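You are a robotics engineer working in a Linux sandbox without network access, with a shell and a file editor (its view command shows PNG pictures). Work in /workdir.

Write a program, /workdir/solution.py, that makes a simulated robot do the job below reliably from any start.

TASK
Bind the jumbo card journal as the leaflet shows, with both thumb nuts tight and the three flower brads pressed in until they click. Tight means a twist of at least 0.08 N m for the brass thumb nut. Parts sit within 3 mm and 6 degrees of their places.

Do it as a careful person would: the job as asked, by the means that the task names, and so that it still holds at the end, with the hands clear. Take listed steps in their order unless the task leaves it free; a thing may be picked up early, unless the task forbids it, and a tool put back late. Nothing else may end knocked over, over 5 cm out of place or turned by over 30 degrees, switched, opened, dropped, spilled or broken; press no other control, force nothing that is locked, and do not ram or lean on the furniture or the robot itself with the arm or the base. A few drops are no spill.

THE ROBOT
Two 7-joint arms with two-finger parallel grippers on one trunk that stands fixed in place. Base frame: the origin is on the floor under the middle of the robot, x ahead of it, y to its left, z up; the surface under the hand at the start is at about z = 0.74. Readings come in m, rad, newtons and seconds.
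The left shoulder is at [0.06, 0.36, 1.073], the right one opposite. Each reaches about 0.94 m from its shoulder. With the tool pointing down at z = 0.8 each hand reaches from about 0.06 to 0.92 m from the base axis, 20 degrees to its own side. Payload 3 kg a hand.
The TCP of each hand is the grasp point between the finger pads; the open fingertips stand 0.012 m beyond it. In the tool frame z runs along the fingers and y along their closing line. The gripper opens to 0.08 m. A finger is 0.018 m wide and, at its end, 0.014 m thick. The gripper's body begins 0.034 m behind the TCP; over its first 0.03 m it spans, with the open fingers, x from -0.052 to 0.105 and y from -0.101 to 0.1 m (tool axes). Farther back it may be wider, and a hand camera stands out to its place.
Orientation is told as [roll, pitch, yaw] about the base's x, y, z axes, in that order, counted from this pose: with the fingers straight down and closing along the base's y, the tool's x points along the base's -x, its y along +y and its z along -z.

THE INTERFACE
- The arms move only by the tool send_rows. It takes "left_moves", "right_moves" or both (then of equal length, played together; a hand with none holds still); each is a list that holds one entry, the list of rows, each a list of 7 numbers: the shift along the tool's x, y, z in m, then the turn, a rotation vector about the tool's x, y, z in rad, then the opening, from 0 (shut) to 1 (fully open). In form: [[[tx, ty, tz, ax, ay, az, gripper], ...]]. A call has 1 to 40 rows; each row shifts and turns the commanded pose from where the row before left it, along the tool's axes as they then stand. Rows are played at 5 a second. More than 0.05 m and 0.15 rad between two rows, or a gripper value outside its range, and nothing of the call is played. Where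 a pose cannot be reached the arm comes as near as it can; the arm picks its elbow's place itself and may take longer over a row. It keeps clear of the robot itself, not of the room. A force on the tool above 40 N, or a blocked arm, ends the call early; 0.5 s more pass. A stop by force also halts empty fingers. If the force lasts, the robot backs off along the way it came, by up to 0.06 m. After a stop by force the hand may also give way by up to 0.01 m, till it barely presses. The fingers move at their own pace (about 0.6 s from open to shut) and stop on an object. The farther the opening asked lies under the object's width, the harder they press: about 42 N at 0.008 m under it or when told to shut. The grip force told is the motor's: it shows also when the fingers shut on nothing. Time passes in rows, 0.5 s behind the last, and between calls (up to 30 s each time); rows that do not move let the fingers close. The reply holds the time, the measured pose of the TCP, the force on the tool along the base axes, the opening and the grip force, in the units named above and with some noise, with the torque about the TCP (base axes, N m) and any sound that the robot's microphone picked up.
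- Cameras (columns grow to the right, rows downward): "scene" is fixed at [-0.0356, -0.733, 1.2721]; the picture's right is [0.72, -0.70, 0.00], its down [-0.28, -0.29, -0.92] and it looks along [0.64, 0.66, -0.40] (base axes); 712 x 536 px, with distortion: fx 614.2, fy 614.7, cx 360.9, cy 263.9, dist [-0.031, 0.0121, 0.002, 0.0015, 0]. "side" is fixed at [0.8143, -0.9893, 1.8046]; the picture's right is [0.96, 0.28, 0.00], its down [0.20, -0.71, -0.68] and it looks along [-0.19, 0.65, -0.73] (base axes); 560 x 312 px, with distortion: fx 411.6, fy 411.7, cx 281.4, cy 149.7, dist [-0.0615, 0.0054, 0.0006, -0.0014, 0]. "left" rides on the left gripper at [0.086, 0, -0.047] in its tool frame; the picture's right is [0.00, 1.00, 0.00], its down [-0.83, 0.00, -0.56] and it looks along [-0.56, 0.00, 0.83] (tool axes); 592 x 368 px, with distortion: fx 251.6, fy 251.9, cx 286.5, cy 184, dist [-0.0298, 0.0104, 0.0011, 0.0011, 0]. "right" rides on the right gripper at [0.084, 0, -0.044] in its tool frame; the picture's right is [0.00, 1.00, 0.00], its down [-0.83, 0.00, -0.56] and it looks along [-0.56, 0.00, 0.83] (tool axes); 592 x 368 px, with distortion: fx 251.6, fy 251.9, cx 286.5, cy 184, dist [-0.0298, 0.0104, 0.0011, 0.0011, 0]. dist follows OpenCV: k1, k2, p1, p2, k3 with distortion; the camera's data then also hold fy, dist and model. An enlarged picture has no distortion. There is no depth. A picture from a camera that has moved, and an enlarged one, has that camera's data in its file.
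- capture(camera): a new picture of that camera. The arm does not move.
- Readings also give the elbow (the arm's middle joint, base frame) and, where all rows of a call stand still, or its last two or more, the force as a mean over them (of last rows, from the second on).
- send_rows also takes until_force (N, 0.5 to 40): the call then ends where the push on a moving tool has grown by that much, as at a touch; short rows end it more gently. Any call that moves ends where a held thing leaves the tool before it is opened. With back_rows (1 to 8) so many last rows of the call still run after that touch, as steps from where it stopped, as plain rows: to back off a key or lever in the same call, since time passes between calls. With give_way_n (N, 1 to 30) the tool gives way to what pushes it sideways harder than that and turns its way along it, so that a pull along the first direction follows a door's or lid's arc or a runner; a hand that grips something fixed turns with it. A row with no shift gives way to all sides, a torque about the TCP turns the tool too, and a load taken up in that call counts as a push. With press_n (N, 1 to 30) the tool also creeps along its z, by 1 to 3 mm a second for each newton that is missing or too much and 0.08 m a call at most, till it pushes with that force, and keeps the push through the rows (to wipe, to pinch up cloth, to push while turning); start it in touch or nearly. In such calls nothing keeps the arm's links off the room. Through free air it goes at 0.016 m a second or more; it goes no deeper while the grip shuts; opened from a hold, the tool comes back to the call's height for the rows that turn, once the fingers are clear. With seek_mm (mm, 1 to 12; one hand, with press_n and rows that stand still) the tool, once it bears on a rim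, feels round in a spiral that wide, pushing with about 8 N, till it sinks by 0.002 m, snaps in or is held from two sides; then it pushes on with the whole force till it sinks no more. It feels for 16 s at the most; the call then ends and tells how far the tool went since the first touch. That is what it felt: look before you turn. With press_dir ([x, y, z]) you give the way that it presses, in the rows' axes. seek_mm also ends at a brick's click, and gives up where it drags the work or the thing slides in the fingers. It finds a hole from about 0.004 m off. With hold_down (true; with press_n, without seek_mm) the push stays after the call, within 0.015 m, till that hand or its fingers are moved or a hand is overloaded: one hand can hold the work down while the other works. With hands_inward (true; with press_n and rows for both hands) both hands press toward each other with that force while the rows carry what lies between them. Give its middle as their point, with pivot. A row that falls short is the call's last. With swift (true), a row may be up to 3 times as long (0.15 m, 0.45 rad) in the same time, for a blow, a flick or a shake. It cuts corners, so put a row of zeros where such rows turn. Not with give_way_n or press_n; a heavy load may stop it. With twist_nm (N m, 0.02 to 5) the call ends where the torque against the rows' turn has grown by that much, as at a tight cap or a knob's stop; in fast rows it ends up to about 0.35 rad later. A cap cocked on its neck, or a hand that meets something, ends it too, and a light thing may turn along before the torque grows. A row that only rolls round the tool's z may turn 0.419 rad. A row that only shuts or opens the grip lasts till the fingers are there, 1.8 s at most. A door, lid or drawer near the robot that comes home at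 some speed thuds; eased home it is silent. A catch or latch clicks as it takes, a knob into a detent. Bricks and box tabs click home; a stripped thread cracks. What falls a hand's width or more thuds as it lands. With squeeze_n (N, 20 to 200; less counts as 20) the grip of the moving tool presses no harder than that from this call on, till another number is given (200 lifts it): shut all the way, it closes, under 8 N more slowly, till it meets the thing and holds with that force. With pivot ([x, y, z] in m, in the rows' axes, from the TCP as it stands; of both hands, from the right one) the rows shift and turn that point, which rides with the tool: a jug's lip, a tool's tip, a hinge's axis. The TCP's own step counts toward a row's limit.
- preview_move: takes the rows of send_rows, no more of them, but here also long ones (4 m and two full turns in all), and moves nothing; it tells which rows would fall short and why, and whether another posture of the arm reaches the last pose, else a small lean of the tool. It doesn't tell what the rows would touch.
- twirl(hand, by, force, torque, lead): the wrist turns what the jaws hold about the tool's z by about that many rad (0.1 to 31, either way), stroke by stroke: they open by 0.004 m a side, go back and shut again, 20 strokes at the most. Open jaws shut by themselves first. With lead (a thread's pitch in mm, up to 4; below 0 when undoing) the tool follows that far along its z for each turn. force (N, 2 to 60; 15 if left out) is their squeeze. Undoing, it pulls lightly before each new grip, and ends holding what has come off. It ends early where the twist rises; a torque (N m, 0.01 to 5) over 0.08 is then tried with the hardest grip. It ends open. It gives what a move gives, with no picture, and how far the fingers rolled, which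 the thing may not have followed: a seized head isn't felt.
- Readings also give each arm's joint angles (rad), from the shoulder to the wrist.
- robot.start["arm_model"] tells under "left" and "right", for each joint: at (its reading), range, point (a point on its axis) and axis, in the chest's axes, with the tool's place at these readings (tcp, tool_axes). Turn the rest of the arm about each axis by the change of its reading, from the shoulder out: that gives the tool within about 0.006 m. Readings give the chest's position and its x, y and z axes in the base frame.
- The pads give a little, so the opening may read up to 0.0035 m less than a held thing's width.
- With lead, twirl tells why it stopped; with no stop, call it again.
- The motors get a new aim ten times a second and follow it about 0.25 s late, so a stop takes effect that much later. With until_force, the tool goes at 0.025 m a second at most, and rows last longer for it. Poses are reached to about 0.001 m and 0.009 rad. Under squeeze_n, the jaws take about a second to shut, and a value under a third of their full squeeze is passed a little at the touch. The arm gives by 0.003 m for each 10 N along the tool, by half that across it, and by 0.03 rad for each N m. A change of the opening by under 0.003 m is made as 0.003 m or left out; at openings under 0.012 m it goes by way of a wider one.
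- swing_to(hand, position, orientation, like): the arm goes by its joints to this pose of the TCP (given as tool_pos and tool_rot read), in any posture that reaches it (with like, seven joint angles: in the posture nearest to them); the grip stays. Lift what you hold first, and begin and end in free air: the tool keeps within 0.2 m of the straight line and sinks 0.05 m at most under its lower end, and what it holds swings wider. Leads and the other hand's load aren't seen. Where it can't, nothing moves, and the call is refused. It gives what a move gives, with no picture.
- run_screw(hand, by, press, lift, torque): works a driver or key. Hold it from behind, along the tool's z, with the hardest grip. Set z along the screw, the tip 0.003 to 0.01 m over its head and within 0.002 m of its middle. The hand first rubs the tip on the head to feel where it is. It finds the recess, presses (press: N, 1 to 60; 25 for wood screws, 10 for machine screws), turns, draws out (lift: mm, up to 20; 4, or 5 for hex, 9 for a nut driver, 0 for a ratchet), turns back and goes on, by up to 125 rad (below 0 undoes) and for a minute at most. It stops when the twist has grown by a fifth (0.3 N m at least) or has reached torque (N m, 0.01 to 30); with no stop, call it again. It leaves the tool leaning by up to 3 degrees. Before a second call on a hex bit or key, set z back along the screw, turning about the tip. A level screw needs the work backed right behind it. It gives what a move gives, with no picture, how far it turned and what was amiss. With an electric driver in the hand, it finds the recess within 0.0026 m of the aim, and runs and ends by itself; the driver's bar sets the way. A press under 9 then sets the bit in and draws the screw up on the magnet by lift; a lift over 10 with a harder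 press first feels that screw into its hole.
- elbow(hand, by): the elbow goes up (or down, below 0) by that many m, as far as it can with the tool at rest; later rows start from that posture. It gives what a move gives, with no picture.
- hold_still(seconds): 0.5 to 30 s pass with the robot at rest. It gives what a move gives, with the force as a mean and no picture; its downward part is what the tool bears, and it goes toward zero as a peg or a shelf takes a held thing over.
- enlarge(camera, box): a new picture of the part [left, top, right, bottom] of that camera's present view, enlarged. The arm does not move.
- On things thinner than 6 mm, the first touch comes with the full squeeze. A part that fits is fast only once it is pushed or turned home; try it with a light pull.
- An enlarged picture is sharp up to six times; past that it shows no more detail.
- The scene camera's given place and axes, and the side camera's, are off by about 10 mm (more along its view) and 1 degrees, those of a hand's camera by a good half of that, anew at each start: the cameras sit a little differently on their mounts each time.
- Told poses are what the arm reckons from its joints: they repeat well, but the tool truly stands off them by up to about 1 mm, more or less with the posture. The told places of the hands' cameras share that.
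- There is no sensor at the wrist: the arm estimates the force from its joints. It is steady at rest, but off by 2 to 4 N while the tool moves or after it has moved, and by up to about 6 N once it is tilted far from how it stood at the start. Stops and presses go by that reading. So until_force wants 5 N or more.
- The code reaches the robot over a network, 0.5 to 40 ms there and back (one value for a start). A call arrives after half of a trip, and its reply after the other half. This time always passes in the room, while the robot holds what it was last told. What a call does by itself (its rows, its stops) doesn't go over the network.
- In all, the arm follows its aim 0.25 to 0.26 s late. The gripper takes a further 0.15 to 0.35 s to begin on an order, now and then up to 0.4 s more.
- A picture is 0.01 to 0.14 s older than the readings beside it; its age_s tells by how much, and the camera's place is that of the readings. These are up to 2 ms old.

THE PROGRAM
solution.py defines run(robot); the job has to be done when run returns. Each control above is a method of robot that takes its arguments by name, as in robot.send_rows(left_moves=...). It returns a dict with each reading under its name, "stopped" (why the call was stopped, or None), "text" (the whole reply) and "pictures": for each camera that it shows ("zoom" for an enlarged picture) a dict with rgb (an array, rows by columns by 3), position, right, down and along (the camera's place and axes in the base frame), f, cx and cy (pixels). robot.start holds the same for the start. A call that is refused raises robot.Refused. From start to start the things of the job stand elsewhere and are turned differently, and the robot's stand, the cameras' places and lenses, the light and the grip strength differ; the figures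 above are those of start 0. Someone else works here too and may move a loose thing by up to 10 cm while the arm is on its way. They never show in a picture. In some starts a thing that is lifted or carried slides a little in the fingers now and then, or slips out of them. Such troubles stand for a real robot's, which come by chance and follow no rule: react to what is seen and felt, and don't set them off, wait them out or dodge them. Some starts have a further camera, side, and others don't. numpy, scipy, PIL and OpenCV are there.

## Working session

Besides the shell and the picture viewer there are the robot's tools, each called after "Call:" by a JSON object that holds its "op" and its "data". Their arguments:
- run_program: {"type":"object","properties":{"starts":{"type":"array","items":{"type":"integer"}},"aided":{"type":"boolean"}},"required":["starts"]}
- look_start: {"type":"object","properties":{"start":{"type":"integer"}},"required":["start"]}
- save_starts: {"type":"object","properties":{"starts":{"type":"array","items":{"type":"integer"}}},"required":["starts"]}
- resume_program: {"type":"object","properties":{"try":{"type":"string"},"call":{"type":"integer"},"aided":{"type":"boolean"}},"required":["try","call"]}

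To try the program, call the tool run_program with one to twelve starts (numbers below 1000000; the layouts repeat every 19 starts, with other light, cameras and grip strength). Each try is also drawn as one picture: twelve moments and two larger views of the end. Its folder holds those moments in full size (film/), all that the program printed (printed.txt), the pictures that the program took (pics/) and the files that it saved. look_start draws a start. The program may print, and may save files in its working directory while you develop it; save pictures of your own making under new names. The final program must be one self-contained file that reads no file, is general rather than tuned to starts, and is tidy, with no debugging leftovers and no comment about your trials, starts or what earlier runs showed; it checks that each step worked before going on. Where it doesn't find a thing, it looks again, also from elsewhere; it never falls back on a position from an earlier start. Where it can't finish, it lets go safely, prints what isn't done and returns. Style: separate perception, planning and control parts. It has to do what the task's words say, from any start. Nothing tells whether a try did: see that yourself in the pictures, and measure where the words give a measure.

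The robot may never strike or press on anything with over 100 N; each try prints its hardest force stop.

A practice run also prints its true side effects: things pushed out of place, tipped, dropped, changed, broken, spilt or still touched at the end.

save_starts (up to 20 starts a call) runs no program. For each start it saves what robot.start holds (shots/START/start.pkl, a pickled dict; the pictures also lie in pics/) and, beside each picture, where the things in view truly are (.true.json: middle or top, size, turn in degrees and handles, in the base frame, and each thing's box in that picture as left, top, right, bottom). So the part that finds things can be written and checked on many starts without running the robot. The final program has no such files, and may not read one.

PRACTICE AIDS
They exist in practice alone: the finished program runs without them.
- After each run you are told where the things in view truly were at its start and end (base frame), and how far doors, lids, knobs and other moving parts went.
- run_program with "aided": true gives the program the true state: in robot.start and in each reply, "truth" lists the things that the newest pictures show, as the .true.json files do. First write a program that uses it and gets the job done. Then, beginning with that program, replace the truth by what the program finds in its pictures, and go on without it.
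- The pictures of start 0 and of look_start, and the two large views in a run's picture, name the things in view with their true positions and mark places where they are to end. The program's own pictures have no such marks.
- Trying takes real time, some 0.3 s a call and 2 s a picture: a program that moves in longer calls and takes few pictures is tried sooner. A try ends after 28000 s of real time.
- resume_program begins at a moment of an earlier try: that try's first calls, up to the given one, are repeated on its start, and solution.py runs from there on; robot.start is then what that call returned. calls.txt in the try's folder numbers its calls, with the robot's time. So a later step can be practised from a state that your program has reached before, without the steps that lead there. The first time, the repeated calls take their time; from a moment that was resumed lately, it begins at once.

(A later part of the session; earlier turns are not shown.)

View /workdir/runs/040_start292/film.png

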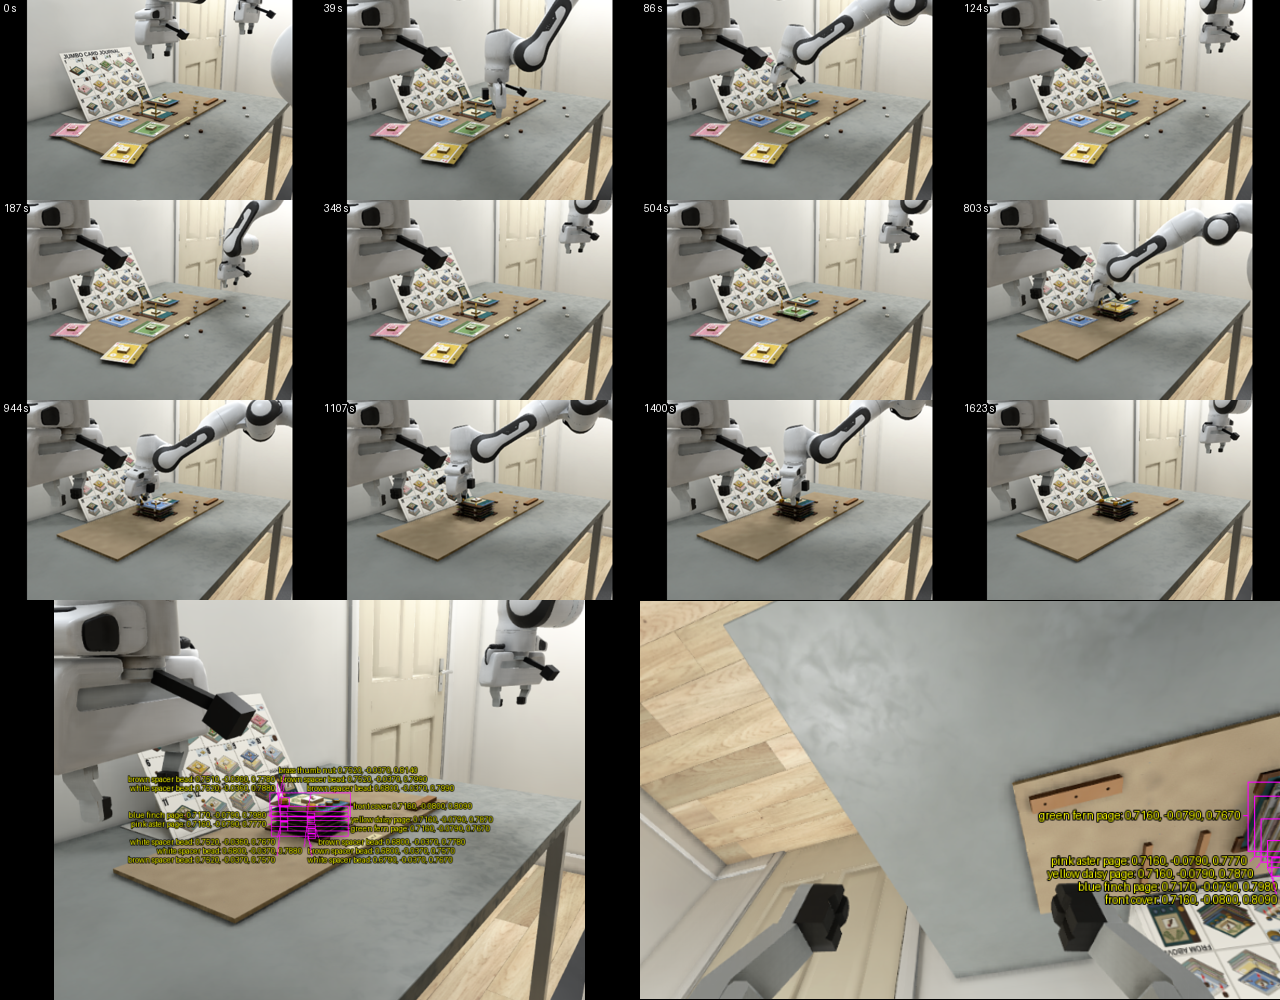

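```bash
cd /workdir; grep -n "NUT_TORQUES =" solution.py; echo ---; cat runs/040_*/printed.txt | sort | uniq -c; cmp solution.py dev/solution_040.py && echo final_is_tried_file
```

```text
2076:NUT_TORQUES = (0.2, 0.16, 0.13)
84:035 confirmed: 78 N = press on tipped brad. run 036 = CLEAN unaided 270-281 (dev/solution_036.py, src_036); solution.py is clean
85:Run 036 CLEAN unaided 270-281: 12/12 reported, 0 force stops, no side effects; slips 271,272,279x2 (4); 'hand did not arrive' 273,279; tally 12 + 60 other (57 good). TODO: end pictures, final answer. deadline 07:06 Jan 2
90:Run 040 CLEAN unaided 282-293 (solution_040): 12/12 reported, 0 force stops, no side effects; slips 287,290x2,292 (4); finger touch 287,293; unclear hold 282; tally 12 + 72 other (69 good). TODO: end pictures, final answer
---
     12 The journal is bound: both nuts are tight and the three brads have clicked.
      1 brad: it slipped out of the fingers.
      1 brown bead: it sits unclearly in the fingers.
      1 brown bead: it slipped out of the fingers.
      1 brown bead: the fingers met something beside it.
      2 nut: it slipped out of the fingers.
      2 white bead: it no longer lies where it was seen.
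      1 white bead: the fingers met something beside it.
final_is_tried_file
```

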